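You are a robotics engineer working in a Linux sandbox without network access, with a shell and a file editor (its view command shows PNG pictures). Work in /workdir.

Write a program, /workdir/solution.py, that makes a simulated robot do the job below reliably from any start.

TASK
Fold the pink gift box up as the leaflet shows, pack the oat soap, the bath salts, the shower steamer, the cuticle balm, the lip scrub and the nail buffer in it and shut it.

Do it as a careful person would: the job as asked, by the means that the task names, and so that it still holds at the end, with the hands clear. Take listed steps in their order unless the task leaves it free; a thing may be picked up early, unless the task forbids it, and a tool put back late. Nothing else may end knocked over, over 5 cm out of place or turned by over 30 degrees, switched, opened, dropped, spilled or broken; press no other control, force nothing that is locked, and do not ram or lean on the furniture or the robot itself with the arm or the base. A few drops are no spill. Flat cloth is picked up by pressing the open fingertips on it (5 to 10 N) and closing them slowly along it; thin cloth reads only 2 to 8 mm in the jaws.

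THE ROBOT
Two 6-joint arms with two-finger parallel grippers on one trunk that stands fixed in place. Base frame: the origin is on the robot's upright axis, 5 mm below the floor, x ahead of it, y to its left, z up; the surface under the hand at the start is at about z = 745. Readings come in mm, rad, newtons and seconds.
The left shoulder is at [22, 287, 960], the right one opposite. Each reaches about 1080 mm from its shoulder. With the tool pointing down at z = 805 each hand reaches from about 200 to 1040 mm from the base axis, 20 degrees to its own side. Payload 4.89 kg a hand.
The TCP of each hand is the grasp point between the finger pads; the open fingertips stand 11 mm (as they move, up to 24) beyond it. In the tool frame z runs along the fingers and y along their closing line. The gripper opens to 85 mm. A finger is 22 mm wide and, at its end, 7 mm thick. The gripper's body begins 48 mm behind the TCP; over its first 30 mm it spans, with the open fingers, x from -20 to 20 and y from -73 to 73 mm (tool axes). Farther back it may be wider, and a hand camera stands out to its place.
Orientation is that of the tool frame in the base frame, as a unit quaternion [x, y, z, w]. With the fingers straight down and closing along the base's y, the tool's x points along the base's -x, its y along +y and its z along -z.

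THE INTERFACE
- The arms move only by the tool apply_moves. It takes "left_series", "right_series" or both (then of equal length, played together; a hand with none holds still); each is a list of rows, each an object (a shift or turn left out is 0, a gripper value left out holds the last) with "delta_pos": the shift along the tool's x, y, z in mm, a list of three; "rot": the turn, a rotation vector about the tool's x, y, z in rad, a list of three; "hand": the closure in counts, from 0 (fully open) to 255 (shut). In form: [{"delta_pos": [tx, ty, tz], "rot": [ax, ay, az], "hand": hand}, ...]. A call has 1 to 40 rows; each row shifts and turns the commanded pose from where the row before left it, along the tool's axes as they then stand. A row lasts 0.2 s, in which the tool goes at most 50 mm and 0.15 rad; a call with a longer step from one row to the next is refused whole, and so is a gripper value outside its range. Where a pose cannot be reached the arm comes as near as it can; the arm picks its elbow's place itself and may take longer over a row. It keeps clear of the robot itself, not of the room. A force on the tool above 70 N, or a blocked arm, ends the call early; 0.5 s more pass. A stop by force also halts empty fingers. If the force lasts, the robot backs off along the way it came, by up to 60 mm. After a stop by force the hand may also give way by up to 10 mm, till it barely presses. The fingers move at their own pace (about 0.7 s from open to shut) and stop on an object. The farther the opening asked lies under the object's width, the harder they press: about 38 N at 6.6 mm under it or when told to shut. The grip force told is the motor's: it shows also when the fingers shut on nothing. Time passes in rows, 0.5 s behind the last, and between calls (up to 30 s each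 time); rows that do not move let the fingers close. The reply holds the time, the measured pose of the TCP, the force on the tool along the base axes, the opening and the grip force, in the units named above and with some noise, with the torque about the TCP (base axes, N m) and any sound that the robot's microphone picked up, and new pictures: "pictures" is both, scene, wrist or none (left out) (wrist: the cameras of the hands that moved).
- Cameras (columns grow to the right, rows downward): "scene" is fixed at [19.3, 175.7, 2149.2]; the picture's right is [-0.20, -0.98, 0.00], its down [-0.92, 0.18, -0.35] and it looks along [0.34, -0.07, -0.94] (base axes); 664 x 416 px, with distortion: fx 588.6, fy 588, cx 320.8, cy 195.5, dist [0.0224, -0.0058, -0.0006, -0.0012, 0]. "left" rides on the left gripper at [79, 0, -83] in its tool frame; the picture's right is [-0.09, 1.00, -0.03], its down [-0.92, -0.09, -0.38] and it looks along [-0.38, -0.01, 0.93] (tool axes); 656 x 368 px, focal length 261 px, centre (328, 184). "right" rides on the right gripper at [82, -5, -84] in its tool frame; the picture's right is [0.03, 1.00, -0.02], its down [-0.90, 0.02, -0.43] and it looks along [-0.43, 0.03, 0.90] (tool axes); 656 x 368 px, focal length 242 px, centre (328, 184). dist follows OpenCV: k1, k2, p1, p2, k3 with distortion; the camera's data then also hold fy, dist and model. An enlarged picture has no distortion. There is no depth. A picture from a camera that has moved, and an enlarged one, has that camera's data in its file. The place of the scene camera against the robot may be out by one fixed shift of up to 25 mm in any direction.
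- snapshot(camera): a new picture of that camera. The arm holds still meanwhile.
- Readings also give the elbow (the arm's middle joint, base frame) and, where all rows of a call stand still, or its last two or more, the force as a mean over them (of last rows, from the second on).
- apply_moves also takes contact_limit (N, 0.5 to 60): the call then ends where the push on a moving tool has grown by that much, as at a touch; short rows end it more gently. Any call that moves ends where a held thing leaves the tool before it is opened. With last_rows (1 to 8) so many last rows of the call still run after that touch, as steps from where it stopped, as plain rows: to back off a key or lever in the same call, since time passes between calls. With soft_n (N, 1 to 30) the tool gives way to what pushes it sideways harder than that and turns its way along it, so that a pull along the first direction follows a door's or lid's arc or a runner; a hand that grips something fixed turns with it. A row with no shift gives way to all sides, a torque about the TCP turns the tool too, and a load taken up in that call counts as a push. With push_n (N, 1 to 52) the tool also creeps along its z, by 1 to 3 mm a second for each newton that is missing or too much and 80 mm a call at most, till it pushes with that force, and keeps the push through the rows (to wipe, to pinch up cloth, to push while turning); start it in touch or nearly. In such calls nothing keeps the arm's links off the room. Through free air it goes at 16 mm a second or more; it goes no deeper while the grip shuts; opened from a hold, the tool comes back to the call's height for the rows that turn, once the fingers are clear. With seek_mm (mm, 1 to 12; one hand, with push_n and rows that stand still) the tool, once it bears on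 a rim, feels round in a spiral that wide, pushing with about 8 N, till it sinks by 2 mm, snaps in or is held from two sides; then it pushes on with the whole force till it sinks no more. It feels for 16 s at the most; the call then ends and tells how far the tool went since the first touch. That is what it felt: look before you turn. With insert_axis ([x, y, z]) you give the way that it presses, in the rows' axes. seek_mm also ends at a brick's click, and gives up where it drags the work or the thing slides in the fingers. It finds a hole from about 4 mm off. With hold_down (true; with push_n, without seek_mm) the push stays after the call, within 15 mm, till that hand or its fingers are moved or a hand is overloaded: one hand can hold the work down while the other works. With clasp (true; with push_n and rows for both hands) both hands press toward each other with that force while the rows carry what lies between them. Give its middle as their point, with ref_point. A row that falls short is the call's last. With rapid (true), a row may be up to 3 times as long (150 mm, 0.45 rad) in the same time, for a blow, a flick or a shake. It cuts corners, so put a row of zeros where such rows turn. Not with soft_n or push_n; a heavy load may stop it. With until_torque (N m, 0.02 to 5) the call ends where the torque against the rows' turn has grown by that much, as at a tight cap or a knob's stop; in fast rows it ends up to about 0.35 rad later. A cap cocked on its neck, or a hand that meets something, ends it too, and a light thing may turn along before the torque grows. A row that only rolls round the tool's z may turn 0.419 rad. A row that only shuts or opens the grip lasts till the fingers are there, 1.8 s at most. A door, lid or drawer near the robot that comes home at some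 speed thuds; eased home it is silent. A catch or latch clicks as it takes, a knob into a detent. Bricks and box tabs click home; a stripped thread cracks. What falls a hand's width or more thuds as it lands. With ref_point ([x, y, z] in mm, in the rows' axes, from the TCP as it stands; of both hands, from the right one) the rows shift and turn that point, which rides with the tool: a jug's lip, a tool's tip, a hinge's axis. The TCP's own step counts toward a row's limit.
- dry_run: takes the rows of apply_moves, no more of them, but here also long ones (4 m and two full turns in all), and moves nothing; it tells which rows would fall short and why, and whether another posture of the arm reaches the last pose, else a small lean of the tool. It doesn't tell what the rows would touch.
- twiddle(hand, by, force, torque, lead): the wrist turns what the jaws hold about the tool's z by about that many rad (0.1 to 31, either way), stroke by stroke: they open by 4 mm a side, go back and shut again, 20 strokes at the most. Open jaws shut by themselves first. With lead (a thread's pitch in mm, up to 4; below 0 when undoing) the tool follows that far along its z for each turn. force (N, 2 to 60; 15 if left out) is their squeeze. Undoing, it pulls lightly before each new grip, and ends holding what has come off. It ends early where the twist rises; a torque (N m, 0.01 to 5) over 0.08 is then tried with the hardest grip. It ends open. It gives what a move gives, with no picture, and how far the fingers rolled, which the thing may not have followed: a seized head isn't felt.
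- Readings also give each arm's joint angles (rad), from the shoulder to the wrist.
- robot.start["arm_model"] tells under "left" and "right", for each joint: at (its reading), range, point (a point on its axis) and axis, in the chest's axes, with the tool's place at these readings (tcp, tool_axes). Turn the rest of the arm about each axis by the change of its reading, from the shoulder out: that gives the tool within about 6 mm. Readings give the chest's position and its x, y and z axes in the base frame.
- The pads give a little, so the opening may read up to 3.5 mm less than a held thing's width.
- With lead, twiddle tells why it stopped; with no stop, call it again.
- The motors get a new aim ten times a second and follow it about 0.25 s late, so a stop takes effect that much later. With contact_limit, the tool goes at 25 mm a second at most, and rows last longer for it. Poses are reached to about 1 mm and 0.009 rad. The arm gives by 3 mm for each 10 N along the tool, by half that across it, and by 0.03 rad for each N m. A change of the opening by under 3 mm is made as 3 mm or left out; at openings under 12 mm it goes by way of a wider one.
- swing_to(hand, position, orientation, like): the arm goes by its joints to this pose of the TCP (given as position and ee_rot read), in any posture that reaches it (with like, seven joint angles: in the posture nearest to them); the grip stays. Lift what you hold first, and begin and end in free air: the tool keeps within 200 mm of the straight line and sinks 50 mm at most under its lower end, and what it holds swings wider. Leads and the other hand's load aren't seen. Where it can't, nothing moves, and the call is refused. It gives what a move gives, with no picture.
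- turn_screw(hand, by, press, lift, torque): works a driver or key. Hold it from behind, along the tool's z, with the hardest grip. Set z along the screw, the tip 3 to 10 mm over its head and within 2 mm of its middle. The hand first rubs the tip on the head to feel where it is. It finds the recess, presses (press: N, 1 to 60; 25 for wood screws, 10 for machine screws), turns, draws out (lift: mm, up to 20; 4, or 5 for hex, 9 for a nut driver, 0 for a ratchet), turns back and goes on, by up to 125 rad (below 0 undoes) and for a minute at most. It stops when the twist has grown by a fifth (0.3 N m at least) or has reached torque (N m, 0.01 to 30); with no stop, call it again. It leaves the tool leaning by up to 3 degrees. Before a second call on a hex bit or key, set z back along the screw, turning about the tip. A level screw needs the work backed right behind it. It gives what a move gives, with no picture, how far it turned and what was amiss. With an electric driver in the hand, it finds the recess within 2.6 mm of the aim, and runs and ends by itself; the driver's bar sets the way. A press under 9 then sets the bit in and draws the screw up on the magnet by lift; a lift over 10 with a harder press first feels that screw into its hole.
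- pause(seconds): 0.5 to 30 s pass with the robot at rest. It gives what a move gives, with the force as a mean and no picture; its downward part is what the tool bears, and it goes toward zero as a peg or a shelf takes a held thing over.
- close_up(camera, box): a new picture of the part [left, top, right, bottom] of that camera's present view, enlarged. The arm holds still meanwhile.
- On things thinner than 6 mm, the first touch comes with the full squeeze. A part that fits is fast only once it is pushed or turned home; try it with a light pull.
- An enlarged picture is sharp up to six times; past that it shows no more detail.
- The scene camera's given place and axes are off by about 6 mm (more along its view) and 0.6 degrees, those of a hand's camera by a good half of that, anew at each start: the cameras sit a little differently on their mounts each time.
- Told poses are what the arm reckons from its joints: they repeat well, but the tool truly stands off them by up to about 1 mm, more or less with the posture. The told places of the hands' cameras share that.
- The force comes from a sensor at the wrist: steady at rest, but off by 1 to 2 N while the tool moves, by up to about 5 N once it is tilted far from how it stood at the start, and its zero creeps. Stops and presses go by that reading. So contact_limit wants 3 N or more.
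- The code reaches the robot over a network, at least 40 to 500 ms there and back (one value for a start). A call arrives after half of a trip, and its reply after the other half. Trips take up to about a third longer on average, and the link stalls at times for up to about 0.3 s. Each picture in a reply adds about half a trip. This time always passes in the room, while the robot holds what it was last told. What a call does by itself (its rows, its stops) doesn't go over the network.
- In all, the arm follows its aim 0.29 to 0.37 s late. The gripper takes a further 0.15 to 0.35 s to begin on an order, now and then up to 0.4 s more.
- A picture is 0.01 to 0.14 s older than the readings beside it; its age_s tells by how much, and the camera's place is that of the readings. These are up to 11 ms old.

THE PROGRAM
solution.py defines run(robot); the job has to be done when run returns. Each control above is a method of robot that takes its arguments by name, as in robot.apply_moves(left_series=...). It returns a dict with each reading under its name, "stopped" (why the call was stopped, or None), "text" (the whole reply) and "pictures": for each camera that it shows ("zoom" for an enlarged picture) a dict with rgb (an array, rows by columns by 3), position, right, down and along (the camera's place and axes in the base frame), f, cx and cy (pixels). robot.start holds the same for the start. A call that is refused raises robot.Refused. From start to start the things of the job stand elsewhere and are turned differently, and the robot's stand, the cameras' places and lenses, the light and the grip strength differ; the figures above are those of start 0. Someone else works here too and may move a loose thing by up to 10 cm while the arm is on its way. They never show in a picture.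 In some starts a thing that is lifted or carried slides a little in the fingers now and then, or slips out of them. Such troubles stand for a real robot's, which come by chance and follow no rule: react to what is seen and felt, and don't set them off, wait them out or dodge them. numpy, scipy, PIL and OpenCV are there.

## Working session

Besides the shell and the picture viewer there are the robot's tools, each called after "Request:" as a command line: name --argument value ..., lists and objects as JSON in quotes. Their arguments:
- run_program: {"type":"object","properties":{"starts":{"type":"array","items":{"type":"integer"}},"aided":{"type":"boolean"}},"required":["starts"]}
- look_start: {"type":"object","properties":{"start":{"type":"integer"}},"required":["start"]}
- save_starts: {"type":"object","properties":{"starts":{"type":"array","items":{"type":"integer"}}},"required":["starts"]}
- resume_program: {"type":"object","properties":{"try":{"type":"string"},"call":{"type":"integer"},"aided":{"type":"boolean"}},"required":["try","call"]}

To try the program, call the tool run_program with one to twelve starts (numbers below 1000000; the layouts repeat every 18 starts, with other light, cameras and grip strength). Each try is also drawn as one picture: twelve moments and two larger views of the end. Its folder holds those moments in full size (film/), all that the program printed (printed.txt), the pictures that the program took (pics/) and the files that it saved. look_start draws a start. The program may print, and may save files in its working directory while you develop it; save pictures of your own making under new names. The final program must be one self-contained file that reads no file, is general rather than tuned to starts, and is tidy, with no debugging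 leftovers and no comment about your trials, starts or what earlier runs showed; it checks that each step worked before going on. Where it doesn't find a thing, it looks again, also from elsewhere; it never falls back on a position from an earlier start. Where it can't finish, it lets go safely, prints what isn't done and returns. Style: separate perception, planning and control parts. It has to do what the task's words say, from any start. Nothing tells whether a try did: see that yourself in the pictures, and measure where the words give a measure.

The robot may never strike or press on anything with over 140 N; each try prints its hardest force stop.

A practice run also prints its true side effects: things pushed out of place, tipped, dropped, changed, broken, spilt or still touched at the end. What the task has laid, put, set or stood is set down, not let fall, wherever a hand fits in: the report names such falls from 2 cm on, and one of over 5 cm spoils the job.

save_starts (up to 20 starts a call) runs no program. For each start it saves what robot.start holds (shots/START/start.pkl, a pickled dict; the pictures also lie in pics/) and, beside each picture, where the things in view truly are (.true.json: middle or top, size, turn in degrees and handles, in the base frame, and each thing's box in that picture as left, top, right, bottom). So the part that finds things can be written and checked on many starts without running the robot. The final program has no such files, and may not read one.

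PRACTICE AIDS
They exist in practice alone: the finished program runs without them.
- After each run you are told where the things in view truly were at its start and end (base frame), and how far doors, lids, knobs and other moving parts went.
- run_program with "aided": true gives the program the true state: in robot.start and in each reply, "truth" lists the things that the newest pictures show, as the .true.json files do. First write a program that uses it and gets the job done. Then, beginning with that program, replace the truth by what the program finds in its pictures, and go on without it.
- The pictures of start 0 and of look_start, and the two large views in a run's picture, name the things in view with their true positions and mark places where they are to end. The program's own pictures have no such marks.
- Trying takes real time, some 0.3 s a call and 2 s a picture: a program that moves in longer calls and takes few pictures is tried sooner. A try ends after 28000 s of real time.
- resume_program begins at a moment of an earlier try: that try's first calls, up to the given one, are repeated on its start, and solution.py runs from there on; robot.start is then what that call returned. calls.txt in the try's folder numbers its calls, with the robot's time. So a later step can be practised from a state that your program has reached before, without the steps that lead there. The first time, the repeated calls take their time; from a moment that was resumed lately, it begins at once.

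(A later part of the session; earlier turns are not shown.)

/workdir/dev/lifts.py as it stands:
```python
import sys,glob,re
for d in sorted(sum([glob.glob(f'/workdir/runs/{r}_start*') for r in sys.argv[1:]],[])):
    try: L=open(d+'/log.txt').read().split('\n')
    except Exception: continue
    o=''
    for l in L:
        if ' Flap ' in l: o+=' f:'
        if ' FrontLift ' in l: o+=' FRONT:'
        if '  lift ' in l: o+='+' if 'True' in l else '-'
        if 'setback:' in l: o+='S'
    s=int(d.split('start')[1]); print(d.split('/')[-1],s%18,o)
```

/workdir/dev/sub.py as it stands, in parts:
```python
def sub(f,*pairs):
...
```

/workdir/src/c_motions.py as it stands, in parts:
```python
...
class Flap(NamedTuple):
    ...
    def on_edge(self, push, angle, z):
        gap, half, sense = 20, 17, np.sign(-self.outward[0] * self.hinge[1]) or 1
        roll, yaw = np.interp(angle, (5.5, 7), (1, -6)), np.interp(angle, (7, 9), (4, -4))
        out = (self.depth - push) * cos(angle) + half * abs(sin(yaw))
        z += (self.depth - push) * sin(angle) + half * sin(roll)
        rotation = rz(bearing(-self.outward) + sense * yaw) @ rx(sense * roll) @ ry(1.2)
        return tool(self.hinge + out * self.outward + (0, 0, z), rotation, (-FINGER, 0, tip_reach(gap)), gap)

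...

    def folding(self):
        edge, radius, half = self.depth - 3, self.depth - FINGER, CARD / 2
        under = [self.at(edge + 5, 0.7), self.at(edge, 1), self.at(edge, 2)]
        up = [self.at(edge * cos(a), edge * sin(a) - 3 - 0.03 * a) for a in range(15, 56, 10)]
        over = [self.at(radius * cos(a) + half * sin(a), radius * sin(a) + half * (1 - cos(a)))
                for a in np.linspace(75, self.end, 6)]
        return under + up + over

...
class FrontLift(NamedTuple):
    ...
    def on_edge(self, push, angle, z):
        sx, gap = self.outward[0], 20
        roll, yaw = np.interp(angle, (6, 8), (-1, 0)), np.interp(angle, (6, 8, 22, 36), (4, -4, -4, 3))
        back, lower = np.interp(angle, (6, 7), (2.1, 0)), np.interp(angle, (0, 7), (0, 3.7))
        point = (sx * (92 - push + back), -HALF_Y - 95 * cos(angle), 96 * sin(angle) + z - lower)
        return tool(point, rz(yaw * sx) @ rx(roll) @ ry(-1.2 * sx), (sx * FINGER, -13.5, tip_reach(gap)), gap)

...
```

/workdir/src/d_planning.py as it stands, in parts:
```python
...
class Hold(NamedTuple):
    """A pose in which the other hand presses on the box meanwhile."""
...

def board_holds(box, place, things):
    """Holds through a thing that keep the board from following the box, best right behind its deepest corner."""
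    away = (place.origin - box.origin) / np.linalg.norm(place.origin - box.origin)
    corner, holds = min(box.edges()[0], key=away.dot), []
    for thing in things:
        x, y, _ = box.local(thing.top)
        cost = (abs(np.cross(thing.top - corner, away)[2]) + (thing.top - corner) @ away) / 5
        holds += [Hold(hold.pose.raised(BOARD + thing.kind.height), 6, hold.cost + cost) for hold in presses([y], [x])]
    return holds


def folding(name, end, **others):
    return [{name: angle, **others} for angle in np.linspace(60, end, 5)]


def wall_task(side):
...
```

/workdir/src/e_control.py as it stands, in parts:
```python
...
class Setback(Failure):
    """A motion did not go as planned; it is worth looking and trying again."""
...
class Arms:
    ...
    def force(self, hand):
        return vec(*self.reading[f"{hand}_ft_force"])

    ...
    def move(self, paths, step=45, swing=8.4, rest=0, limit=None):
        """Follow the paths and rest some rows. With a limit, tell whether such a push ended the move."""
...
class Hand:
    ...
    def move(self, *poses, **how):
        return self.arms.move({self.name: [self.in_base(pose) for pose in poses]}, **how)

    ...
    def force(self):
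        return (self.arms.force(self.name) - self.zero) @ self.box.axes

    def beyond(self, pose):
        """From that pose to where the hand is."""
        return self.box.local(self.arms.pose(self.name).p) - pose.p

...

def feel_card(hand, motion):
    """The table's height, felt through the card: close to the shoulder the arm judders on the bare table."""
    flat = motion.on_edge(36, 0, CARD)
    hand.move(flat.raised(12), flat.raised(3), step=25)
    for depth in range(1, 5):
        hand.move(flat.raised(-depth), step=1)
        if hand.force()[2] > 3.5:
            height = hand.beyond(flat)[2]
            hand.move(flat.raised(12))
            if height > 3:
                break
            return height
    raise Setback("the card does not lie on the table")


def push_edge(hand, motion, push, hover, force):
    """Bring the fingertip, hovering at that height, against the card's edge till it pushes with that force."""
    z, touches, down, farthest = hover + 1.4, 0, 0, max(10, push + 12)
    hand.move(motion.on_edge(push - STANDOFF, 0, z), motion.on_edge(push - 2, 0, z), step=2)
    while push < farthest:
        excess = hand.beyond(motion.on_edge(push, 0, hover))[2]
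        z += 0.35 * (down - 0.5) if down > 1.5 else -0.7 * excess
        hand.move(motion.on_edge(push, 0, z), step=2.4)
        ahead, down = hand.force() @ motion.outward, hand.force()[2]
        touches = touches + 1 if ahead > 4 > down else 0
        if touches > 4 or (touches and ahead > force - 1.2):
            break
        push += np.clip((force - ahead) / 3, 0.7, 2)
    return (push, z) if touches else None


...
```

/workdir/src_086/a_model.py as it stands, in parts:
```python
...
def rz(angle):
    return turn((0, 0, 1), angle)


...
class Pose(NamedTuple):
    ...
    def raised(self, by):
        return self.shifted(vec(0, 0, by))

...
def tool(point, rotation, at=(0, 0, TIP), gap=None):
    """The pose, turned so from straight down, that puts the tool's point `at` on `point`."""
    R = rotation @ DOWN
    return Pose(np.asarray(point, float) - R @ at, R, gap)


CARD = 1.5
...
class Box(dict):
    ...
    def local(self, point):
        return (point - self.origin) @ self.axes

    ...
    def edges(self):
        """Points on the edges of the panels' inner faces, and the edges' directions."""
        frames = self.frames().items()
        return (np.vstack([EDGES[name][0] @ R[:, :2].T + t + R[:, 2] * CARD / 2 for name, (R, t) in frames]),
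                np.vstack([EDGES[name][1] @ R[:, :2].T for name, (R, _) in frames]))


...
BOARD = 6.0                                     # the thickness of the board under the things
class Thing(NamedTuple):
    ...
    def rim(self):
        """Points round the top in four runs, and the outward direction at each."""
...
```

Request:
run_program --starts '[2010,2064,2082,2079,2076,2088,2065]' --aided true

```text
start 2010: the program ran to its end; ended at 779 s after 339 calls; force stops 0; side effects: none; picture: runs/088_start2010/film.png
truly, at the start (base frame, mm): pink gift box middle [802.0, 130.0, 744.0], turned 25.0 degrees; oat soap middle [774.0, -57.0, 762.0], turned -178.0 degrees; pink gift box inside top [802.0, 131.0, 745.0], turned 25.0 degrees; bath salts middle [777.0, -128.0, 762.0], turned -69.0 degrees; shower steamer middle [848.0, -64.0, 762.0], turned -66.0 degrees; cuticle balm middle [955.0, -66.0, 759.0], turned -142.0 degrees; lip scrub middle [851.0, -122.0, 761.0], turned 114.0 degrees; nail buffer middle [928.0, -144.0, 760.0], turned -92.0 degrees; pink gift box left lid wing middle [602.0, 292.0, 744.0], turned to 0.0 degrees (shut 90.0, open 0.0); pink gift box left back ear middle [643.0, 183.0, 744.0], turned to 0.0 degrees (shut 90.0, open 0.0); pink gift box lid middle [706.0, 336.0, 744.0], turned to 0.0 degrees (shut 90.0, open 0.0); pink gift box back wall middle [753.0, 235.0, 744.0], turned to 0.0 degrees (shut 90.0, open 0.0); pink gift box lid flap middle [660.0, 434.0, 744.0], turned to -0.0 degrees (shut 90.0, open 0.0); pink gift box left side middle [692.0, 78.0, 744.0], turned to 0.1 degrees (shut 90.0, open 0.0); gift board middle [855.0, -109.0, 747.0], turned -99.0 degrees; pink gift box left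 front ear middle [742.0, -27.0, 744.0], turned to 0.0 degrees (shut 90.0, open 0.0)
truly, at the end (base frame, mm): pink gift box middle [707.0, 250.0, 744.0], turned 4.0 degrees; oat soap middle [779.0, -5.0, 759.0], turned 172.0 degrees; pink gift box inside top [707.0, 252.0, 745.0], turned 4.0 degrees; bath salts middle [771.0, -75.0, 760.0], turned -78.0 degrees; shower steamer middle [851.0, -23.0, 760.0], turned -75.0 degrees; cuticle balm middle [956.0, -42.0, 758.0], turned -151.0 degrees; lip scrub middle [851.0, -123.0, 760.0], turned 114.0 degrees; nail buffer middle [917.0, -115.0, 759.0], turned -101.0 degrees; pink gift box left back ear middle [590.0, 354.0, 770.0], turned to -32.2 degrees (shut 90.0, open 0.0); pink gift box left lid wing middle [579.0, 474.0, 744.0], turned to 0.0 degrees (shut 90.0, open 0.0)
truly, parts that move: pink gift box left lid wing turns from 90 (shut) to 0 (open) degrees: 0 at the start, 0 to 0 on the way, 0 at the end; pink gift box left back ear turns from 90 (shut) to 0 (open) degrees: 0 at the start, -58.8 to 0.2 on the way, -32.2 at the end; pink gift box lid turns from 90 (shut) to 0 (open) degrees: 0 at the start, 0 to 0 on the way, -0 at the end; pink gift box back wall turns from 90 (shut) to 0 (open) degrees: 0 at the start, -0.2 to 0.1 on the way, 0 at the end; pink gift box lid flap turns from 90 (shut) to 0 (open) degrees: -0 at the start, -0 to -0 on the way, -0 at the end; pink gift box left side turns from 90 (shut) to 0 (open) degrees: 0.1 at the start, -7.3 to 157.2 on the way, 90.4 at the end; pink gift box left front ear turns from 90 (shut) to 0 (open) degrees: 0 at the start, -58.9 to 153.6 on the way, 89.6 at the end; pink gift box right lid wing turns from 90 (shut) to 0 (open) degrees: -0 at the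 start, -0 to -0 on the way, -0 at the end
[]

start 2064: the program ran to its end; ended at 668 s after 304 calls; force stops 0; side effects: gift board was pushed out of place; picture: runs/088_start2064/film.png
truly, at the start (base frame, mm): pink gift box middle [802.0, 130.0, 744.0], turned 25.0 degrees; oat soap middle [774.0, -58.0, 762.0], turned -178.0 degrees; pink gift box inside top [802.0, 131.0, 745.0], turned 25.0 degrees; bath salts middle [777.0, -128.0, 762.0], turned -69.0 degrees; shower steamer middle [848.0, -63.0, 762.0], turned -66.0 degrees; cuticle balm middle [955.0, -66.0, 759.0], turned -142.0 degrees; lip scrub middle [851.0, -122.0, 761.0], turned 114.0 degrees; nail buffer middle [928.0, -144.0, 760.0], turned -92.0 degrees; pink gift box left lid wing middle [602.0, 292.0, 744.0], turned to 0.0 degrees (shut 90.0, open 0.0); pink gift box lid middle [706.0, 336.0, 744.0], turned to 0.0 degrees (shut 90.0, open 0.0); pink gift box left back ear middle [643.0, 183.0, 744.0], turned to 0.0 degrees (shut 90.0, open 0.0); pink gift box back wall middle [753.0, 235.0, 744.0], turned to 0.0 degrees (shut 90.0, open 0.0); pink gift box lid flap middle [660.0, 434.0, 744.0], turned to -0.0 degrees (shut 90.0, open 0.0); pink gift box right lid wing middle [806.0, 388.0, 744.0], turned to -0.0 degrees (shut 90.0, open 0.0); pink gift box left side middle [692.0, 78.0, 744.0], turned to 0.0 degrees (shut 90.0, open 0.0); pink gift box right back ear middle [864.0, 286.0, 744.0], turned to 0.0 degrees (shut 90.0, open 0.0)
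truly, at the end (base frame, mm): pink gift box middle [703.0, 268.0, 744.0], turned 3.0 degrees; oat soap middle [789.0, 16.0, 759.0], turned 167.0 degrees; pink gift box inside top [703.0, 269.0, 745.0], turned 3.0 degrees; bath salts middle [773.0, -53.0, 760.0], turned -84.0 degrees; shower steamer middle [858.0, -8.0, 760.0], turned -81.0 degrees; cuticle balm middle [962.0, -39.0, 758.0], turned -157.0 degrees; lip scrub middle [853.0, -115.0, 760.0], turned 109.0 degrees; nail buffer middle [916.0, -107.0, 759.0], turned -106.0 degrees; pink gift box left back ear middle [588.0, 374.0, 770.0], turned to -30.1 degrees (shut 90.0, open 0.0); pink gift box left lid wing middle [579.0, 494.0, 744.0], turned to 0.0 degrees (shut 90.0, open 0.0)
truly, parts that move: pink gift box left lid wing turns from 90 (shut) to 0 (open) degrees: 0 at the start, 0 to 0 on the way, 0 at the end; pink gift box lid turns from 90 (shut) to 0 (open) degrees: 0 at the start, 0 to 0 on the way, -0 at the end; pink gift box left back ear turns from 90 (shut) to 0 (open) degrees: 0 at the start, -55.6 to 0.3 on the way, -30.1 at the end; pink gift box back wall turns from 90 (shut) to 0 (open) degrees: 0 at the start, -0.1 to 0.1 on the way, 0 at the end; pink gift box lid flap turns from 90 (shut) to 0 (open) degrees: -0 at the start, -0 to -0 on the way, 0 at the end; pink gift box right lid wing turns from 90 (shut) to 0 (open) degrees: -0 at the start, -0 to -0 on the way, -0 at the end; pink gift box left side turns from 90 (shut) to 0 (open) degrees: 0 at the start, -6 to 156.3 on the way, 90.4 at the end; pink gift box right back ear turns from 90 (shut) to 0 (open) degrees: 0 at the start, -43.7 to 0 on the way, -22 at the end
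[]

start 2082: the program ran to its end; ended at 672 s after 331 calls; force stops 0; side effects: none; picture: runs/088_start2082/film.png
truly, at the start (base frame, mm): pink gift box middle [802.0, 130.0, 744.0], turned 25.0 degrees; oat soap middle [774.0, -58.0, 762.0], turned -178.0 degrees; pink gift box inside top [802.0, 131.0, 745.0], turned 25.0 degrees; bath salts middle [777.0, -128.0, 762.0], turned -69.0 degrees; shower steamer middle [848.0, -64.0, 762.0], turned -66.0 degrees; cuticle balm middle [955.0, -66.0, 759.0], turned -142.0 degrees; lip scrub middle [851.0, -122.0, 761.0], turned 114.0 degrees; nail buffer middle [928.0, -144.0, 760.0], turned -92.0 degrees; pink gift box left back ear middle [643.0, 183.0, 744.0], turned to 0.0 degrees (shut 90.0, open 0.0); pink gift box left lid wing middle [602.0, 292.0, 744.0], turned to 0.0 degrees (shut 90.0, open 0.0); pink gift box left side middle [692.0, 78.0, 744.0], turned to 0.0 degrees (shut 90.0, open 0.0); pink gift box back wall middle [753.0, 235.0, 744.0], turned to 0.0 degrees (shut 90.0, open 0.0); pink gift box lid middle [706.0, 336.0, 744.0], turned to 0.0 degrees (shut 90.0, open 0.0); pink gift box lid flap middle [660.0, 434.0, 744.0], turned to -0.0 degrees (shut 90.0, open 0.0); pink gift box left front ear middle [742.0, -27.0, 744.0], turned to 0.0 degrees (shut 90.0, open 0.0); gift board middle [855.0, -109.0, 747.0], turned -99.0 degrees
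truly, at the end (base frame, mm): pink gift box middle [709.0, 266.0, 744.0], turned 3.0 degrees; oat soap middle [784.0, -22.0, 759.0], turned 173.0 degrees; pink gift box inside top [709.0, 267.0, 745.0], turned 3.0 degrees; bath salts middle [776.0, -92.0, 760.0], turned -78.0 degrees; shower steamer middle [855.0, -39.0, 760.0], turned -74.0 degrees; cuticle balm middle [961.0, -57.0, 758.0], turned -150.0 degrees; lip scrub middle [853.0, -117.0, 760.0], turned 111.0 degrees; nail buffer middle [923.0, -129.0, 759.0], turned -100.0 degrees; pink gift box left back ear middle [593.0, 372.0, 769.0], turned to -31.9 degrees (shut 90.0, open 0.0); pink gift box left lid wing middle [585.0, 492.0, 744.0], turned to 0.0 degrees (shut 90.0, open 0.0)
truly, parts that move: pink gift box left back ear turns from 90 (shut) to 0 (open) degrees: 0 at the start, -58.3 to 0.3 on the way, -31.9 at the end; pink gift box left lid wing turns from 90 (shut) to 0 (open) degrees: 0 at the start, 0 to 0 on the way, 0 at the end; pink gift box left side turns from 90 (shut) to 0 (open) degrees: 0 at the start, -6.3 to 157 on the way, 90.2 at the end; pink gift box back wall turns from 90 (shut) to 0 (open) degrees: 0 at the start, -0.1 to 0 on the way, 0 at the end; pink gift box lid turns from 90 (shut) to 0 (open) degrees: 0 at the start, 0 to 0 on the way, -0 at the end; pink gift box lid flap turns from 90 (shut) to 0 (open) degrees: -0 at the start, -0 to -0 on the way, -0 at the end; pink gift box left front ear turns from 90 (shut) to 0 (open) degrees: 0 at the start, -58.3 to 153.6 on the way, 89.6 at the end; pink gift box front wall turns from 90 (shut) to 0 (open) degrees: -0 at the start, -1.3 to 90.5 on the way, 89.5 at the end
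[]

start 2079: the program ran to its end; ended at 499 s after 244 calls; force stops 0; side effects: none; picture: runs/088_start2079/film.png
truly, at the start (base frame, mm): pink gift box middle [640.0, 192.0, 736.0], turned 6.0 degrees; oat soap middle [556.0, -88.0, 752.0], turned 32.0 degrees; pink gift box inside top [639.0, 193.0, 737.0], turned 6.0 degrees; bath salts middle [559.0, -170.0, 754.0], turned 64.0 degrees; shower steamer middle [621.0, -116.0, 753.0], turned -39.0 degrees; cuticle balm middle [635.0, -201.0, 751.0], turned 93.0 degrees; lip scrub middle [730.0, -97.0, 753.0], turned -72.0 degrees; nail buffer middle [740.0, -189.0, 752.0], turned 29.0 degrees; pink gift box left side middle [518.0, 179.0, 736.0], turned to 0.0 degrees (shut 90.0, open 0.0); pink gift box front wall middle [651.0, 77.0, 736.0], turned to -0.0 degrees (shut 90.0, open 0.0); pink gift box left front ear middle [530.0, 64.0, 736.0], turned to -0.0 degrees (shut 90.0, open 0.0); pink gift box wall top middle [654.0, 48.0, 736.0], turned to -0.0 degrees (shut 90.0, open 0.0); pink gift box back wall middle [628.0, 307.0, 736.0], turned to -0.0 degrees (shut 90.0, open 0.0); pink gift box left back ear middle [507.0, 294.0, 736.0], turned to 0.0 degrees (shut 90.0, open 0.0); pink gift box inner wall middle [657.0, 21.0, 736.0], turned to -0.0 degrees (shut 90.0, open 0.0); pink gift box right side middle [761.0, 204.0, 736.0], turned to 0.0 degrees (shut 90.0, open 0.0)
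truly, at the end (base frame, mm): pink gift box middle [619.0, 191.0, 736.0], turned 6.0 degrees; oat soap middle [556.0, -88.0, 752.0], turned 32.0 degrees; pink gift box inside top [619.0, 192.0, 737.0], turned 6.0 degrees; bath salts middle [559.0, -170.0, 754.0], turned 64.0 degrees; shower steamer middle [621.0, -116.0, 753.0], turned -39.0 degrees; cuticle balm middle [635.0, -201.0, 751.0], turned 93.0 degrees; lip scrub middle [730.0, -97.0, 753.0], turned -72.0 degrees; nail buffer middle [740.0, -189.0, 752.0], turned 29.0 degrees; pink gift box left lid wing middle [482.0, 410.0, 736.0], turned to 0.0 degrees (shut 90.0, open 0.0); pink gift box lid flap middle [584.0, 525.0, 736.0], turned to 0.0 degrees (shut 90.0, open 0.0); pink gift box lid middle [595.0, 418.0, 736.0], turned to -0.0 degrees (shut 90.0, open 0.0); gift board middle [639.0, -139.0, 738.0], turned -98.0 degrees; pink gift box left back ear middle [499.0, 291.0, 762.0], turned to -27.4 degrees (shut 90.0, open 0.0)
truly, parts that move: pink gift box left side turns from 90 (shut) to 0 (open) degrees: 0 at the start, 0 to 155.3 on the way, 90.4 at the end; pink gift box front wall turns from 90 (shut) to 0 (open) degrees: -0 at the start, -0 to 90.5 on the way, 89.5 at the end; pink gift box left front ear turns from 90 (shut) to 0 (open) degrees: -0 at the start, -51.6 to 152.3 on the way, 89.6 at the end; pink gift box wall top turns from 90 (shut) to 0 (open) degrees: -0 at the start, -0.1 to 102.7 on the way, 88.7 at the end; pink gift box back wall turns from 90 (shut) to 0 (open) degrees: -0 at the start, -0.1 to -0 on the way, 0 at the end; pink gift box left back ear turns from 90 (shut) to 0 (open) degrees: 0 at the start, -51.5 to 0 on the way, -27.4 at the end; pink gift box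 inner wall turns from 90 (shut) to 0 (open) degrees: -0 at the start, -0.2 to 106.4 on the way, 90.5 at the end; pink gift box right side turns from 90 (shut) to 0 (open) degrees: 0 at the start, 0 to 152.8 on the way, 90.5 at the end
[]

start 2076: the program ran to its end; ended at 524 s after 281 calls; force stops 0; side effects: none; picture: runs/088_start2076/film.png
truly, at the start (base frame, mm): pink gift box middle [471.0, 97.0, 738.0], turned 1.0 degrees; oat soap middle [409.0, -171.0, 753.0], turned 84.0 degrees; pink gift box inside top [471.0, 98.0, 739.0], turned 1.0 degrees; bath salts middle [410.0, -234.0, 755.0], turned -143.0 degrees; shower steamer middle [474.0, -192.0, 755.0], turned -153.0 degrees; cuticle balm middle [477.0, -263.0, 752.0], turned 123.0 degrees; lip scrub middle [562.0, -191.0, 755.0], turned -54.0 degrees; nail buffer middle [561.0, -248.0, 754.0], turned 106.0 degrees; gift box leaflet middle [800.0, -25.0, 870.0], turned -98.0 degrees; pink gift box right side middle [593.0, 99.0, 738.0], turned to 0.0 degrees (shut 90.0, open 0.0); pink gift box right front ear middle [594.0, -18.0, 738.0], turned to -0.0 degrees (shut 90.0, open 0.0); coral towel middle [645.0, -449.0, 758.0], its own corners [[607.0, -335.0, 743.0], [566.0, -441.0, 743.0], [543.0, -560.0, 744.0], [638.0, -355.0, 779.0]], 29% lying open; pink gift box right back ear middle [591.0, 214.0, 738.0], turned to 0.0 degrees (shut 90.0, open 0.0); pink gift box front wall middle [472.0, -19.0, 738.0], turned to -0.0 degrees (shut 90.0, open 0.0); pink gift box wall top middle [473.0, -47.0, 738.0], turned to -0.0 degrees (shut 90.0, open 0.0); pink gift box inner wall middle [473.0, -75.0, 738.0], turned to -0.0 degrees (shut 90.0, open 0.0)
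truly, at the end (base frame, mm): pink gift box middle [471.0, 96.0, 738.0], turned 1.0 degrees; oat soap middle [409.0, -171.0, 753.0], turned 84.0 degrees; pink gift box inside top [471.0, 97.0, 739.0], turned 1.0 degrees; bath salts middle [410.0, -234.0, 755.0], turned -143.0 degrees; shower steamer middle [474.0, -192.0, 755.0], turned -153.0 degrees; cuticle balm middle [477.0, -263.0, 752.0], turned 123.0 degrees; lip scrub middle [562.0, -191.0, 755.0], turned -54.0 degrees; nail buffer middle [561.0, -248.0, 754.0], turned 106.0 degrees; gift board middle [490.0, -209.0, 740.0], turned -93.0 degrees; coral towel middle [645.0, -449.0, 758.0], its own corners [[607.0, -335.0, 743.0], [566.0, -441.0, 743.0], [543.0, -560.0, 744.0], [638.0, -355.0, 779.0]], 29% lying open; pink gift box lid flap middle [467.0, 432.0, 738.0], turned to 0.0 degrees (shut 90.0, open 0.0); pink gift box wall top middle [471.0, 8.0, 790.0], turned to 88.7 degrees (shut 90.0, open 0.0)
truly, parts that move: pink gift box right side turns from 90 (shut) to 0 (open) degrees: 0 at the start, 0 to 153.2 on the way, 90.2 at the end; pink gift box right front ear turns from 90 (shut) to 0 (open) degrees: -0 at the start, -43.2 to 152.9 on the way, 89.6 at the end; pink gift box right back ear turns from 90 (shut) to 0 (open) degrees: 0 at the start, -43.1 to 0 on the way, -21.8 at the end; pink gift box front wall turns from 90 (shut) to 0 (open) degrees: -0 at the start, -0 to 90.5 on the way, 89.5 at the end; pink gift box wall top turns from 90 (shut) to 0 (open) degrees: -0 at the start, -0.1 to 101.9 on the way, 88.7 at the end; pink gift box inner wall turns from 90 (shut) to 0 (open) degrees: -0 at the start, -0.3 to 105.9 on the way, 90.5 at the end; pink gift box lid flap turns from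 90 (shut) to 0 (open) degrees: 0 at the start, 0 to 0 on the way, 0 at the end; pink gift box right lid wing turns from 90 (shut) to 0 (open) degrees: 0 at the start, 0 to 0 on the way, 0 at the end
[]

start 2088: the program ran to its end; ended at 469 s after 225 calls; force stops 0; side effects: none; picture: runs/088_start2088/film.png
truly, at the start (base frame, mm): pink gift box middle [510.0, 239.0, 746.0], turned -16.0 degrees; oat soap middle [367.0, -134.0, 761.0], turned 87.0 degrees; pink gift box inside top [511.0, 240.0, 747.0], turned -16.0 degrees; bath salts middle [354.0, -210.0, 763.0], turned 35.0 degrees; shower steamer middle [461.0, -164.0, 763.0], turned 127.0 degrees; cuticle balm middle [434.0, -243.0, 759.0], turned 178.0 degrees; lip scrub middle [558.0, -169.0, 762.0], turned -105.0 degrees; nail buffer middle [518.0, -228.0, 762.0], turned 142.0 degrees; pink gift box right side middle [628.0, 206.0, 746.0], turned to 0.0 degrees (shut 90.0, open 0.0); pink gift box right front ear middle [596.0, 94.0, 746.0], turned to -0.0 degrees (shut 90.0, open 0.0); pink gift box front wall middle [479.0, 127.0, 746.0], turned to -0.0 degrees (shut 90.0, open 0.0); pink gift box wall top middle [471.0, 100.0, 746.0], turned to -0.0 degrees (shut 90.0, open 0.0); pink gift box right back ear middle [659.0, 316.0, 746.0], turned to 0.0 degrees (shut 90.0, open 0.0); gift box leaflet middle [853.0, 51.0, 877.0], turned -107.0 degrees; pink gift box inner wall middle [463.0, 73.0, 746.0], turned to 0.0 degrees (shut 90.0, open 0.0); pink gift box back wall middle [542.0, 350.0, 746.0], turned to -0.0 degrees (shut 90.0, open 0.0)
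truly, at the end (base frame, mm): pink gift box middle [510.0, 238.0, 746.0], turned -17.0 degrees; oat soap middle [367.0, -134.0, 761.0], turned 87.0 degrees; pink gift box inside top [511.0, 239.0, 747.0], turned -17.0 degrees; bath salts middle [354.0, -210.0, 763.0], turned 35.0 degrees; shower steamer middle [461.0, -164.0, 763.0], turned 127.0 degrees; cuticle balm middle [434.0, -243.0, 759.0], turned 178.0 degrees; lip scrub middle [558.0, -169.0, 762.0], turned -105.0 degrees; nail buffer middle [518.0, -228.0, 762.0], turned 142.0 degrees; gift board middle [451.0, -192.0, 748.0], turned -95.0 degrees; pink gift box left back ear middle [438.0, 377.0, 771.0], turned to -26.8 degrees (shut 90.0, open 0.0); coral towel middle [668.0, -413.0, 766.0], its own corners [[636.0, -297.0, 751.0], [589.0, -402.0, 751.0], [561.0, -520.0, 752.0], [666.0, -319.0, 787.0]], 29% lying open; pink gift box left lid wing middle [468.0, 492.0, 746.0], turned to 0.0 degrees (shut 90.0, open 0.0); pink gift box lid middle [575.0, 457.0, 746.0], turned to -0.0 degrees (shut 90.0, open 0.0); pink gift box lid flap middle [606.0, 560.0, 746.0], turned to 0.0 degrees (shut 90.0, open 0.0)
truly, parts that move: pink gift box right side turns from 90 (shut) to 0 (open) degrees: 0 at the start, 0 to 154.3 on the way, 90.2 at the end; pink gift box right front ear turns from 90 (shut) to 0 (open) degrees: -0 at the start, -47.8 to 151.8 on the way, 89.6 at the end; pink gift box front wall turns from 90 (shut) to 0 (open) degrees: -0 at the start, -0.2 to 90.6 on the way, 89.5 at the end; pink gift box wall top turns from 90 (shut) to 0 (open) degrees: -0 at the start, -0.2 to 99.7 on the way, 88.4 at the end; pink gift box right back ear turns from 90 (shut) to 0 (open) degrees: 0 at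 the start, -47.7 to 0 on the way, -24.7 at the end; pink gift box inner wall turns from 90 (shut) to 0 (open) degrees: 0 at the start, -0.7 to 106.3 on the way, 90.8 at the end; pink gift box back wall turns from 90 (shut) to 0 (open) degrees: -0 at the start, -0 to 0.1 on the way, 0 at the end; pink gift box left lid wing turns from 90 (shut) to 0 (open) degrees: 0 at the start, 0 to 0 on the way, 0 at the end
[]

start 2065: the program ran to its end; ended at 493 s after 231 calls; force stops 0; side effects: none; picture: runs/088_start2065/film.png
truly, at the start (base frame, mm): pink gift box middle [840.0, 261.0, 736.0], turned -8.0 degrees; oat soap middle [685.0, -210.0, 753.0], turned -6.0 degrees; pink gift box inside top [840.0, 262.0, 737.0], turned -8.0 degrees; bath salts middle [753.0, -259.0, 755.0], turned -80.0 degrees; shower steamer middle [689.0, -130.0, 754.0], turned -96.0 degrees; cuticle balm middle [772.0, -166.0, 750.0], turned 171.0 degrees; lip scrub middle [693.0, -55.0, 752.0], turned -108.0 degrees; nail buffer middle [777.0, -89.0, 752.0], turned -129.0 degrees; pink gift box left side middle [719.0, 279.0, 736.0], turned to 0.0 degrees (shut 90.0, open 0.0); pink gift box left back ear middle [736.0, 393.0, 736.0], turned to 0.0 degrees (shut 90.0, open 0.0); pink gift box left front ear middle [702.0, 164.0, 736.0], turned to -0.0 degrees (shut 90.0, open 0.0); gift board middle [731.0, -153.0, 738.0], turned -8.0 degrees; pink gift box back wall middle [857.0, 375.0, 736.0], turned to -0.0 degrees (shut 90.0, open 0.0); pink gift box left lid wing middle [762.0, 507.0, 736.0], turned to 0.0 degrees (shut 90.0, open 0.0); pink gift box front wall middle [823.0, 147.0, 736.0], turned to -0.0 degrees (shut 90.0, open 0.0); pink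 gift box wall top middle [819.0, 118.0, 736.0], turned to -0.0 degrees (shut 90.0, open 0.0)
truly, at the end (base frame, mm): pink gift box middle [762.0, 221.0, 736.0], turned -8.0 degrees; oat soap middle [685.0, -210.0, 753.0], turned -6.0 degrees; pink gift box inside top [762.0, 222.0, 737.0], turned -8.0 degrees; bath salts middle [753.0, -259.0, 755.0], turned -80.0 degrees; shower steamer middle [689.0, -130.0, 754.0], turned -96.0 degrees; cuticle balm middle [772.0, -166.0, 750.0], turned 171.0 degrees; lip scrub middle [693.0, -55.0, 752.0], turned -108.0 degrees; nail buffer middle [777.0, -89.0, 752.0], turned -129.0 degrees
truly, parts that move: pink gift box left side turns from 90 (shut) to 0 (open) degrees: 0 at the start, 0 to 152.7 on the way, 91.2 at the end; pink gift box left back ear turns from 90 (shut) to 0 (open) degrees: 0 at the start, -40.9 to 0 on the way, -20.5 at the end; pink gift box left front ear turns from 90 (shut) to 0 (open) degrees: -0 at the start, -40.9 to 156.6 on the way, 89.6 at the end; pink gift box back wall turns from 90 (shut) to 0 (open) degrees: -0 at the start, -0 to -0 on the way, -0 at the end; pink gift box left lid wing turns from 90 (shut) to 0 (open) degrees: 0 at the start, 0 to 0 on the way, 0 at the end; pink gift box front wall turns from 90 (shut) to 0 (open) degrees: -0 at the start, -0.5 to 90.5 on the way, 89.5 at the end; pink gift box wall top turns from 90 (shut) to 0 (open) degrees: -0 at the start, -0.2 to 102.9 on the way, 88.4 at the end; pink gift box right side turns from 90 (shut) to 0 (open) degrees: 0 at the start, 0 to 152.5 on the way, 90.1 at the end
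[]
```

```bash
cd /workdir && python3 dev/lifts.py 088; python3 - <<'E'
exec(open('dev/sub.py').read())
sub('d',('def board_holds(','def folding('),'''def board_holds(box, place, things):
    """Holds between the things that keep their board from following the box, best behind the corner under it."""
    away = (place.origin - box.origin) / np.linalg.norm(place.origin - box.origin)
    corner = min(box.edges()[0], key=away.dot)
    taken = np.vstack([points for thing in things for points in (thing.top, thing.rim()[0])])
    holds = []
    for (a, b), back in itertools.product(itertools.combinations(things, 2), (0, 12, 24)):
        spot = (a.top + b.top) / 2 - back * away
        lack = max(0, 19 - np.linalg.norm((taken - spot)[:, :2], axis=1).min())
        cost = 3 * lack + (abs(np.cross(spot - corner, away)[2]) + (spot - corner) @ away) / 5
        holds += [Hold(tool((*box.local(spot)[:2], BOARD), rz(yaw), gap=0), 14, cost) for yaw in (0, -45, 45)]
    return holds


''')
E
python3 dev/mk.py until=2; python3 dev/fake.py -v 12 | cut -c1-150 | head -3; grep -n -A9 "^KINDS" src/a_model.py
```

```text
088_start2010 12  f:+ f:+ FRONT:---+
088_start2064 12  f:+ f:+ FRONT:+
088_start2065 13  f:+ f:+ FRONT:+
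088_start2076 6  f:+ f:+ FRONT:--+
088_start2079 9  f:+ f:+ FRONT:+
088_start2082 12  f:+ f:+ FRONT:-+
088_start2088 0  f:+ f:+ FRONT:-+
12 Flap:lf19 hold[4.0,-31.0] to-135/35 cam135
Pinch[-26,112,0]:l20 hold[-102.0,-260.0] to-180/0 cam180
Pinch[-60,0,-24]:l20
233:KINDS = {
234-    "oat soap": Kind(38, 54, 22, False, (0.05, -0.16)),
235-    "bath salts": Kind(36, 50, 25, False, (-0.36, 0.38)),
236-    "shower steamer": Kind(36, 36, 24, False, (-0.42, -0.22)),
237-    "cuticle balm": Kind(38, 38, 19, True, (0.08, -0.6)),
238-    "lip scrub": Kind(40, 40, 22, True, (0.8, 0.14)),
239-    "nail buffer": Kind(24, 60, 22, False, (-0.7, 0.18)),
240-}
241-BOARD = 6.0                                     # the thickness of the board under the things
242-
```

Request:
run_program --starts '[2010,2064,2082]' --aided true

```text
start 2010: the program ran to its end; ended at 324 s after 133 calls; force stops 0; side effects: none; picture: runs/089_start2010/film.png
truly, at the start (base frame, mm): pink gift box middle [802.0, 130.0, 744.0], turned 25.0 degrees; oat soap middle [774.0, -57.0, 762.0], turned -178.0 degrees; pink gift box inside top [802.0, 131.0, 745.0], turned 25.0 degrees; bath salts middle [777.0, -128.0, 762.0], turned -69.0 degrees; shower steamer middle [848.0, -64.0, 762.0], turned -66.0 degrees; cuticle balm middle [955.0, -66.0, 759.0], turned -142.0 degrees; lip scrub middle [851.0, -122.0, 761.0], turned 114.0 degrees; nail buffer middle [928.0, -144.0, 760.0], turned -92.0 degrees; pink gift box left lid wing middle [602.0, 292.0, 744.0], turned to 0.0 degrees (shut 90.0, open 0.0); pink gift box left back ear middle [643.0, 183.0, 744.0], turned to 0.0 degrees (shut 90.0, open 0.0); pink gift box lid middle [706.0, 336.0, 744.0], turned to 0.0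 degrees (shut 90.0, open 0.0); pink gift box back wall middle [753.0, 235.0, 744.0], turned to 0.0 degrees (shut 90.0, open 0.0); pink gift box lid flap middle [660.0, 434.0, 744.0], turned to -0.0 degrees (shut 90.0, open 0.0); pink gift box left side middle [692.0, 78.0, 744.0], turned to 0.1 degrees (shut 90.0, open 0.0); gift board middle [855.0, -109.0, 747.0], turned -99.0 degrees; pink gift box left front ear middle [742.0, -27.0, 744.0], turned to 0.0 degrees (shut 90.0, open 0.0)
truly, at the end (base frame, mm): pink gift box middle [717.0, 242.0, 744.0], turned 2.0 degrees; oat soap middle [775.0, -57.0, 759.0], turned -179.0 degrees; pink gift box inside top [717.0, 243.0, 745.0], turned 2.0 degrees; bath salts middle [777.0, -128.0, 760.0], turned -69.0 degrees; shower steamer middle [848.0, -63.0, 760.0], turned -66.0 degrees; cuticle balm middle [955.0, -66.0, 758.0], turned -142.0 degrees; lip scrub middle [851.0, -122.0, 760.0], turned 114.0 degrees; nail buffer middle [928.0, -144.0, 759.0], turned -92.0 degrees; pink gift box left back ear middle [605.0, 349.0, 770.0], turned to -32.5 degrees (shut 90.0, open 0.0); pink gift box left lid wing middle [598.0, 470.0, 744.0], turned to 0.0 degrees (shut 90.0, open 0.0)
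truly, parts that move: pink gift box left lid wing turns from 90 (shut) to 0 (open) degrees: 0 at the start, 0 to 0 on the way, 0 at the end; pink gift box left back ear turns from 90 (shut) to 0 (open) degrees: 0 at the start, -59.2 to 0.2 on the way, -32.5 at the end; pink gift box lid turns from 90 (shut) to 0 (open) degrees: 0 at the start, 0 to 0 on the way, -0 at the end; pink gift box back wall turns from 90 (shut) to 0 (open) degrees: 0 at the start, -0.1 to 0 on the way, 0 at the end; pink gift box lid flap turns from 90 (shut) to 0 (open) degrees: -0 at the start, -0 to -0 on the way, -0 at the end; pink gift box left side turns from 90 (shut) to 0 (open) degrees: 0.1 at the start, -6 to 157.3 on the way, 94.1 at the end; pink gift box left front ear turns from 90 (shut) to 0 (open) degrees: 0 at the start, -59.2 to 0 on the way, -32.5 at the end; pink gift box right lid wing turns from 90 (shut) to 0 (open) degrees: -0 at the start, -0 to -0 on the way, -0 at the end
[]

start 2064: the program ran to its end; ended at 295 s after 133 calls; force stops 0; side effects: none; picture: runs/089_start2064/film.png
truly, at the start (base frame, mm): pink gift box middle [802.0, 130.0, 744.0], turned 25.0 degrees; oat soap middle [774.0, -58.0, 762.0], turned -178.0 degrees; pink gift box inside top [802.0, 131.0, 745.0], turned 25.0 degrees; bath salts middle [777.0, -128.0, 762.0], turned -69.0 degrees; shower steamer middle [848.0, -63.0, 762.0], turned -66.0 degrees; cuticle balm middle [955.0, -66.0, 759.0], turned -142.0 degrees; lip scrub middle [851.0, -122.0, 761.0], turned 114.0 degrees; nail buffer middle [928.0, -144.0, 760.0], turned -92.0 degrees; pink gift box left lid wing middle [602.0, 292.0, 744.0], turned to 0.0 degrees (shut 90.0, open 0.0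); pink gift box lid middle [706.0, 336.0, 744.0], turned to 0.0 degrees (shut 90.0, open 0.0); pink gift box left back ear middle [643.0, 183.0, 744.0], turned to 0.0 degrees (shut 90.0, open 0.0); pink gift box back wall middle [753.0, 235.0, 744.0], turned to 0.0 degrees (shut 90.0, open 0.0); pink gift box lid flap middle [660.0, 434.0, 744.0], turned to -0.0 degrees (shut 90.0, open 0.0); pink gift box right lid wing middle [806.0, 388.0, 744.0], turned to -0.0 degrees (shut 90.0, open 0.0); pink gift box left side middle [692.0, 78.0, 744.0], turned to 0.0 degrees (shut 90.0, open 0.0); pink gift box right back ear middle [864.0, 286.0, 744.0], turned to 0.0 degrees (shut 90.0, open 0.0)
truly, at the end (base frame, mm): pink gift box middle [716.0, 245.0, 744.0], turned 0.0 degrees; oat soap middle [776.0, -55.0, 759.0], turned -179.0 degrees; pink gift box inside top [716.0, 246.0, 745.0], turned 0.0 degrees; bath salts middle [777.0, -126.0, 760.0], turned -70.0 degrees; shower steamer middle [849.0, -62.0, 760.0], turned -66.0 degrees; cuticle balm middle [956.0, -66.0, 758.0], turned -142.0 degrees; lip scrub middle [851.0, -121.0, 760.0], turned 114.0 degrees; nail buffer middle [928.0, -143.0, 759.0], turned -92.0 degrees; pink gift box left back ear middle [607.0, 355.0, 771.0], turned to -34.0 degrees (shut 90.0, open 0.0); pink gift box left lid wing middle [603.0, 476.0, 744.0], turned to 0.1 degrees (shut 90.0, open 0.0)
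truly, parts that move: pink gift box left lid wing turns from 90 (shut) to 0 (open) degrees: 0 at the start, 0 to 0.1 on the way, 0.1 at the end; pink gift box lid turns from 90 (shut) to 0 (open) degrees: 0 at the start, 0 to 0 on the way, -0 at the end; pink gift box left back ear turns from 90 (shut) to 0 (open) degrees: 0 at the start, -61.5 to 0.4 on the way, -34 at the end; pink gift box back wall turns from 90 (shut) to 0 (open) degrees: 0 at the start, 0 to 0.1 on the way, 0 at the end; pink gift box lid flap turns from 90 (shut) to 0 (open) degrees: -0 at the start, -0 to -0 on the way, -0 at the end; pink gift box right lid wing turns from 90 (shut) to 0 (open) degrees: -0 at the start, -0 to -0 on the way, -0 at the end; pink gift box left side turns from 90 (shut) to 0 (open) degrees: 0 at the start, -7.9 to 158 on the way, 94.5 at the end; pink gift box right back ear turns from 90 (shut) to 0 (open) degrees: 0 at the start, -38.2 to 0 on the way, -18.4 at the end
[]

start 2082: the program ran to its end; ended at 325 s after 154 calls; force stops 0; side effects: none; picture: runs/089_start2082/film.png
truly, at the start (base frame, mm): pink gift box middle [802.0, 130.0, 744.0], turned 25.0 degrees; oat soap middle [774.0, -58.0, 762.0], turned -178.0 degrees; pink gift box inside top [802.0, 131.0, 745.0], turned 25.0 degrees; bath salts middle [777.0, -128.0, 762.0], turned -69.0 degrees; shower steamer middle [848.0, -64.0, 762.0], turned -66.0 degrees; cuticle balm middle [955.0, -66.0, 759.0], turned -142.0 degrees; lip scrub middle [851.0, -122.0, 761.0], turned 114.0 degrees; nail buffer middle [928.0, -144.0, 760.0], turned -92.0 degrees; pink gift box left back ear middle [643.0, 183.0, 744.0], turned to 0.0 degrees (shut 90.0, open 0.0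); pink gift box left lid wing middle [602.0, 292.0, 744.0], turned to 0.0 degrees (shut 90.0, open 0.0); pink gift box left side middle [692.0, 78.0, 744.0], turned to 0.0 degrees (shut 90.0, open 0.0); pink gift box back wall middle [753.0, 235.0, 744.0], turned to 0.0 degrees (shut 90.0, open 0.0); pink gift box lid middle [706.0, 336.0, 744.0], turned to 0.0 degrees (shut 90.0, open 0.0); pink gift box lid flap middle [660.0, 434.0, 744.0], turned to -0.0 degrees (shut 90.0, open 0.0); pink gift box left front ear middle [742.0, -27.0, 744.0], turned to 0.0 degrees (shut 90.0, open 0.0); gift board middle [855.0, -109.0, 747.0], turned -99.0 degrees
truly, at the end (base frame, mm): pink gift box middle [718.0, 241.0, 744.0], turned 2.0 degrees; oat soap middle [775.0, -57.0, 759.0], turned -179.0 degrees; pink gift box inside top [718.0, 242.0, 745.0], turned 2.0 degrees; bath salts middle [777.0, -128.0, 760.0], turned -69.0 degrees; shower steamer middle [848.0, -63.0, 760.0], turned -66.0 degrees; cuticle balm middle [955.0, -66.0, 758.0], turned -142.0 degrees; lip scrub middle [851.0, -122.0, 760.0], turned 114.0 degrees; nail buffer middle [928.0, -144.0, 759.0], turned -92.0 degrees; pink gift box left back ear middle [606.0, 348.0, 770.0], turned to -30.2 degrees (shut 90.0, open 0.0); pink gift box left lid wing middle [597.0, 468.0, 744.0], turned to 0.1 degrees (shut 90.0, open 0.0)
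truly, parts that move: pink gift box left back ear turns from 90 (shut) to 0 (open) degrees: 0 at the start, -55.8 to 0.4 on the way, -30.2 at the end; pink gift box left lid wing turns from 90 (shut) to 0 (open) degrees: 0 at the start, 0 to 0.1 on the way, 0.1 at the end; pink gift box left side turns from 90 (shut) to 0 (open) degrees: 0 at the start, -8.2 to 156.4 on the way, 93.5 at the end; pink gift box back wall turns from 90 (shut) to 0 (open) degrees: 0 at the start, -0.1 to 0 on the way, 0 at the end; pink gift box lid turns from 90 (shut) to 0 (open) degrees: 0 at the start, 0 to 0 on the way, -0 at the end; pink gift box lid flap turns from 90 (shut) to 0 (open) degrees: -0 at the start, -0 to -0 on the way, -0 at the end; pink gift box left front ear turns from 90 (shut) to 0 (open) degrees: 0 at the start, -55.8 to 0.2 on the way, -30.2 at the end; pink gift box front wall turns from 90 (shut) to 0 (open) degrees: -0 at the start, -0.2 to 0.3 on the way, 0 at the end
['112@237 setback: the card does not lie on the table\n']
```

```bash
cd /workdir && awk '$1>=105 && $1<=112' runs/089_start2082/trace.txt | sed 's/  */ /g; s/\[ /[/g; s/ O .*//'; python3 - <<'E'
exec(open('dev/sub.py').read())
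sub('e',('def feel_card(','def push_edge('),'''def feel_card(hand, motion):
    """The table's height, felt through the card: close to the shoulder the arm judders on the bare table.
    A flap that hangs over the table's edge gives way, and is then felt at its crease."""
    for inward in (36, 58):
        flat = motion.on_edge(inward, 0, CARD)
        hand.move(flat.raised(12), flat.raised(3), step=25)
        for depth in range(1, 5):
            hand.move(flat.raised(-depth), step=1)
            firm, height = hand.force()[2] > 3.5, hand.beyond(flat)[2]
            if firm:
                break
        hand.move(flat.raised(12))
        if firm and height < 3:
            return height
    raise Setback("the card does not lie on the table")


''')
E
cp -r src src_089; sed -n 80,268p src/a_model.py
```

```text
105 l [-124.2 44.2 4.7] off [-0.5 -0.5 0.6] F [0.2 0.8 0. ]
106 l [-124.2 44.2 0.7] off [-0.2 -0.7 1. ] F [1.6 0.1 1.4]
107 l [-124.2 44.2 -0.3] off [-0.1 -0.7 1.3] F [1.8 0.6 2.3]
108 l [-124.2 44.2 -1.3] off [-0.2 -0.7 1.8] F [1.7 0.8 3. ]
109 l [-124.2 44.2 -2.3] off [-0.2 -0.8 2.5] F [1.5 0.8 2.8]

class Pose(NamedTuple):
    """Place and axes of a TCP, and the opening to ask for on the way there."""
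    p: np.ndarray
    R: np.ndarray
    gap: Optional[float] = None

    def point(self, at=(0, 0, TIP)):
        return self.p + self.R @ at

    def shifted(self, by):
        return self._replace(p=self.p + by)

    def raised(self, by):
        return self.shifted(vec(0, 0, by))

    def opened(self, gap):
        return self._replace(gap=gap)


def tool(point, rotation, at=(0, 0, TIP), gap=None):
    """The pose, turned so from straight down, that puts the tool's point `at` on `point`."""
    R = rotation @ DOWN
    return Pose(np.asarray(point, float) - R @ at, R, gap)


CARD = 1.5
HALF_X, HALF_Y, HEIGHT = 95.7, 89.7, 52.3       # the tray, from crease to crease
RIM = HEIGHT + CARD                             # the top of the doubled front wall
LID_X, LID_START, LID_END = 92.3, 141.3, 313.5
FLAP = 44.6                                     # the depth of the lid's wings and tuck flap
OVERFOLD = 157.0                                # a crease folded so far, and held, springs back to square
SPLAY = -26.0                                   # overfolding a side wall bends its ears outward
SIDES = {"near": -1, "far": 1}
ENDS = {"front": -1, "back": 1}


class Panel(NamedTuple):
    """A piece of the flat blank, with a point of its crease and the way out from there."""
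    parent: Optional[str]
    crease: tuple
    outward: tuple
    outline: list


def _blank():
    def band(x, y0, y1, x1=None):
        return [(-x, y0), (x, y0), (x1 or x, y1), (-(x1 or x), y1)]

    panels = {
        "floor": Panel(None, (0, HALF_Y), (0, -1), band(HALF_X, -HALF_Y, HALF_Y)),
        "front wall": Panel("floor", (0, -HALF_Y), (0, -1), band(97, -HALF_Y, -141.5)),
        "wall top": Panel("front wall", (0, -141.5), (0, -1), band(94, -141.5, -146.8)),
        "inner wall": Panel("wall top", (0, -146.8), (0, -1), band(94, -146.8, -196.8, 91.5)),
        "back wall": Panel(None, (0, HALF_Y), (0, 1), band(96, HALF_Y, LID_START)),
        "lid": Panel("back wall", (0, LID_START), (0, 1), band(LID_X, LID_START, LID_END)),
        "tuck flap": Panel("lid", (0, LID_END), (0, 1), band(89, LID_END, LID_END + FLAP, 77.5)),
    }
    wall = [(HALF_X, -87), (148, -87), (148, 87), (HALF_X, 87)]
    ear = [(98, 87), (147, 87), (147, 127), (137, 146), (98, 146)]
    wing = [(LID_X, 148), (109, 156), (123, 168), (132, 182), (137, 199), (137, 294), (LID_X, 310)]
    for side, sx in SIDES.items():
        panels[f"{side} wall"] = Panel("floor", (sx * HALF_X, 0), (sx, 0), [(sx * x, y) for x, y in wall])
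        panels[f"{side} wing"] = Panel("lid", (sx * LID_X, 250), (sx, 0), [(sx * x, y) for x, y in wing])
        for end, sy in ENDS.items():
            panels[f"{side} {end} ear"] = Panel(f"{side} wall", (sx * HALF_X, sy * 87), (0, sy),
                                                [(sx * x, sy * y) for x, y in ear])
    return panels


def _along_outline(outline, step):
    """Points on a closed outline, and the outline's direction at each."""
    points, directions = [], []
    for a, b in zip(np.array(outline, float), np.roll(outline, -1, axis=0)):
        length = np.linalg.norm(b - a)
        count = max(1, round(length / step))
        points += [a + (b - a) * (i + 0.5) / count for i in range(count)]
        directions += [(b - a) / length] * count
    return np.array(points), np.array(directions)


PANELS = _blank()
EDGES = {name: _along_outline(panel.outline, 6) for name, panel in PANELS.items()}
LATCHED = dict.fromkeys(("near front ear", "far front ear", "front wall", "wall top", "inner wall"), 90.0)


class Box(dict):
    """The box's state: its place (x, y, z, yaw) and how far each panel is folded."""

    @classmethod
    def flat(cls, x, y, z, yaw):
        return cls(dict.fromkeys(PANELS, 0.0), x=x, y=y, z=z, yaw=yaw)

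    def but(self, changes):
        return Box({**self, **dict(changes)})

    def loose(self):
        """The panels that are folded and free to spring."""
        held = LATCHED if LATCHED.items() <= self.items() else ()
        return [name for name in PANELS if abs(self[name]) > 5 and name not in held]

    @property
    def origin(self):
        return vec(self["x"], self["y"], self["z"])

    @property
    def axes(self):
        return rz(self["yaw"])

    def point(self, local):
        return self.origin + np.asarray(local, float) @ self.axes.T

    def local(self, point):
        return (point - self.origin) @ self.axes

    def pose(self, local):
        return Pose(self.point(local.p), self.axes @ local.R, local.gap)

    def frames(self):
        """For each panel (R, t): its flat point q lies at R q + t, in the middle of the card."""
        frames = {None: (self.axes, self.point((0, 0, CARD / 2)))}
        for name, panel in PANELS.items():
            R, t = frames[panel.parent]
            fold = turn((panel.outward[1], -panel.outward[0], 0), self[name])
            crease = vec(*panel.crease, 0)
            frames[name] = (R @ fold, t + R @ (crease - fold @ crease))
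        del frames[None]
        return frames

    def faces(self):
        """The corners of each panel."""
        return [np.array(PANELS[name].outline) @ R[:, :2].T + t for name, (R, t) in self.frames().items()]

    def bounds(self):
        corners = np.vstack(self.faces())
        return corners.min(axis=0), corners.max(axis=0)

    def edges(self):
        """Points on the edges of the panels' inner faces, and the edges' directions."""
        frames = self.frames().items()
        return (np.vstack([EDGES[name][0] @ R[:, :2].T + t + R[:, 2] * CARD / 2 for name, (R, t) in frames]),
                np.vstack([EDGES[name][1] @ R[:, :2].T for name, (R, _) in frames]))


class Kind(NamedTuple):
    """A thing's usual size, and its colour against the table as (log red/green, log blue/green)."""
    width: float
    length: float
    height: float
    round: bool
    colour: tuple


KINDS = {
    "oat soap": Kind(38, 54, 22, False, (0.05, -0.16)),
    "bath salts": Kind(36, 50, 25, False, (-0.36, 0.38)),
    "shower steamer": Kind(36, 36, 24, False, (-0.42, -0.22)),
    "cuticle balm": Kind(38, 38, 19, True, (0.08, -0.6)),
    "lip scrub": Kind(40, 40, 22, True, (0.8, 0.14)),
    "nail buffer": Kind(24, 60, 22, False, (-0.7, 0.18)),
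}
BOARD = 6.0                                     # the thickness of the board under the things


class Thing(NamedTuple):
    """A thing as seen: the middle of its top, and the bearing of its long side."""
    name: str
    top: np.ndarray
    yaw: float
    scale: float
    score: float

    @property
    def kind(self):
        return KINDS[self.name]

    def rim(self):
        """Points round the top in four runs, and the outward direction at each."""
        if self.kind.round:
            angles = np.arange(0, 360, 360 / 32)
            normals = np.column_stack([cos(angles), sin(angles), 0 * angles])
            points = normals
        else:
            normals = np.repeat([(1, 0, 0), (0, 1, 0), (-1, 0, 0), (0, -1, 0)], 8, axis=0)
            points = normals + normals[:, [1, 0, 2]] * np.tile(np.linspace(-0.85, 0.85, 8), 4)[:, None]
        half, axes = vec(self.kind.length, self.kind.width, 0) * self.scale / 2, rz(self.yaw)
        return self.top + points * half @ axes.T, normals @ axes.T
```

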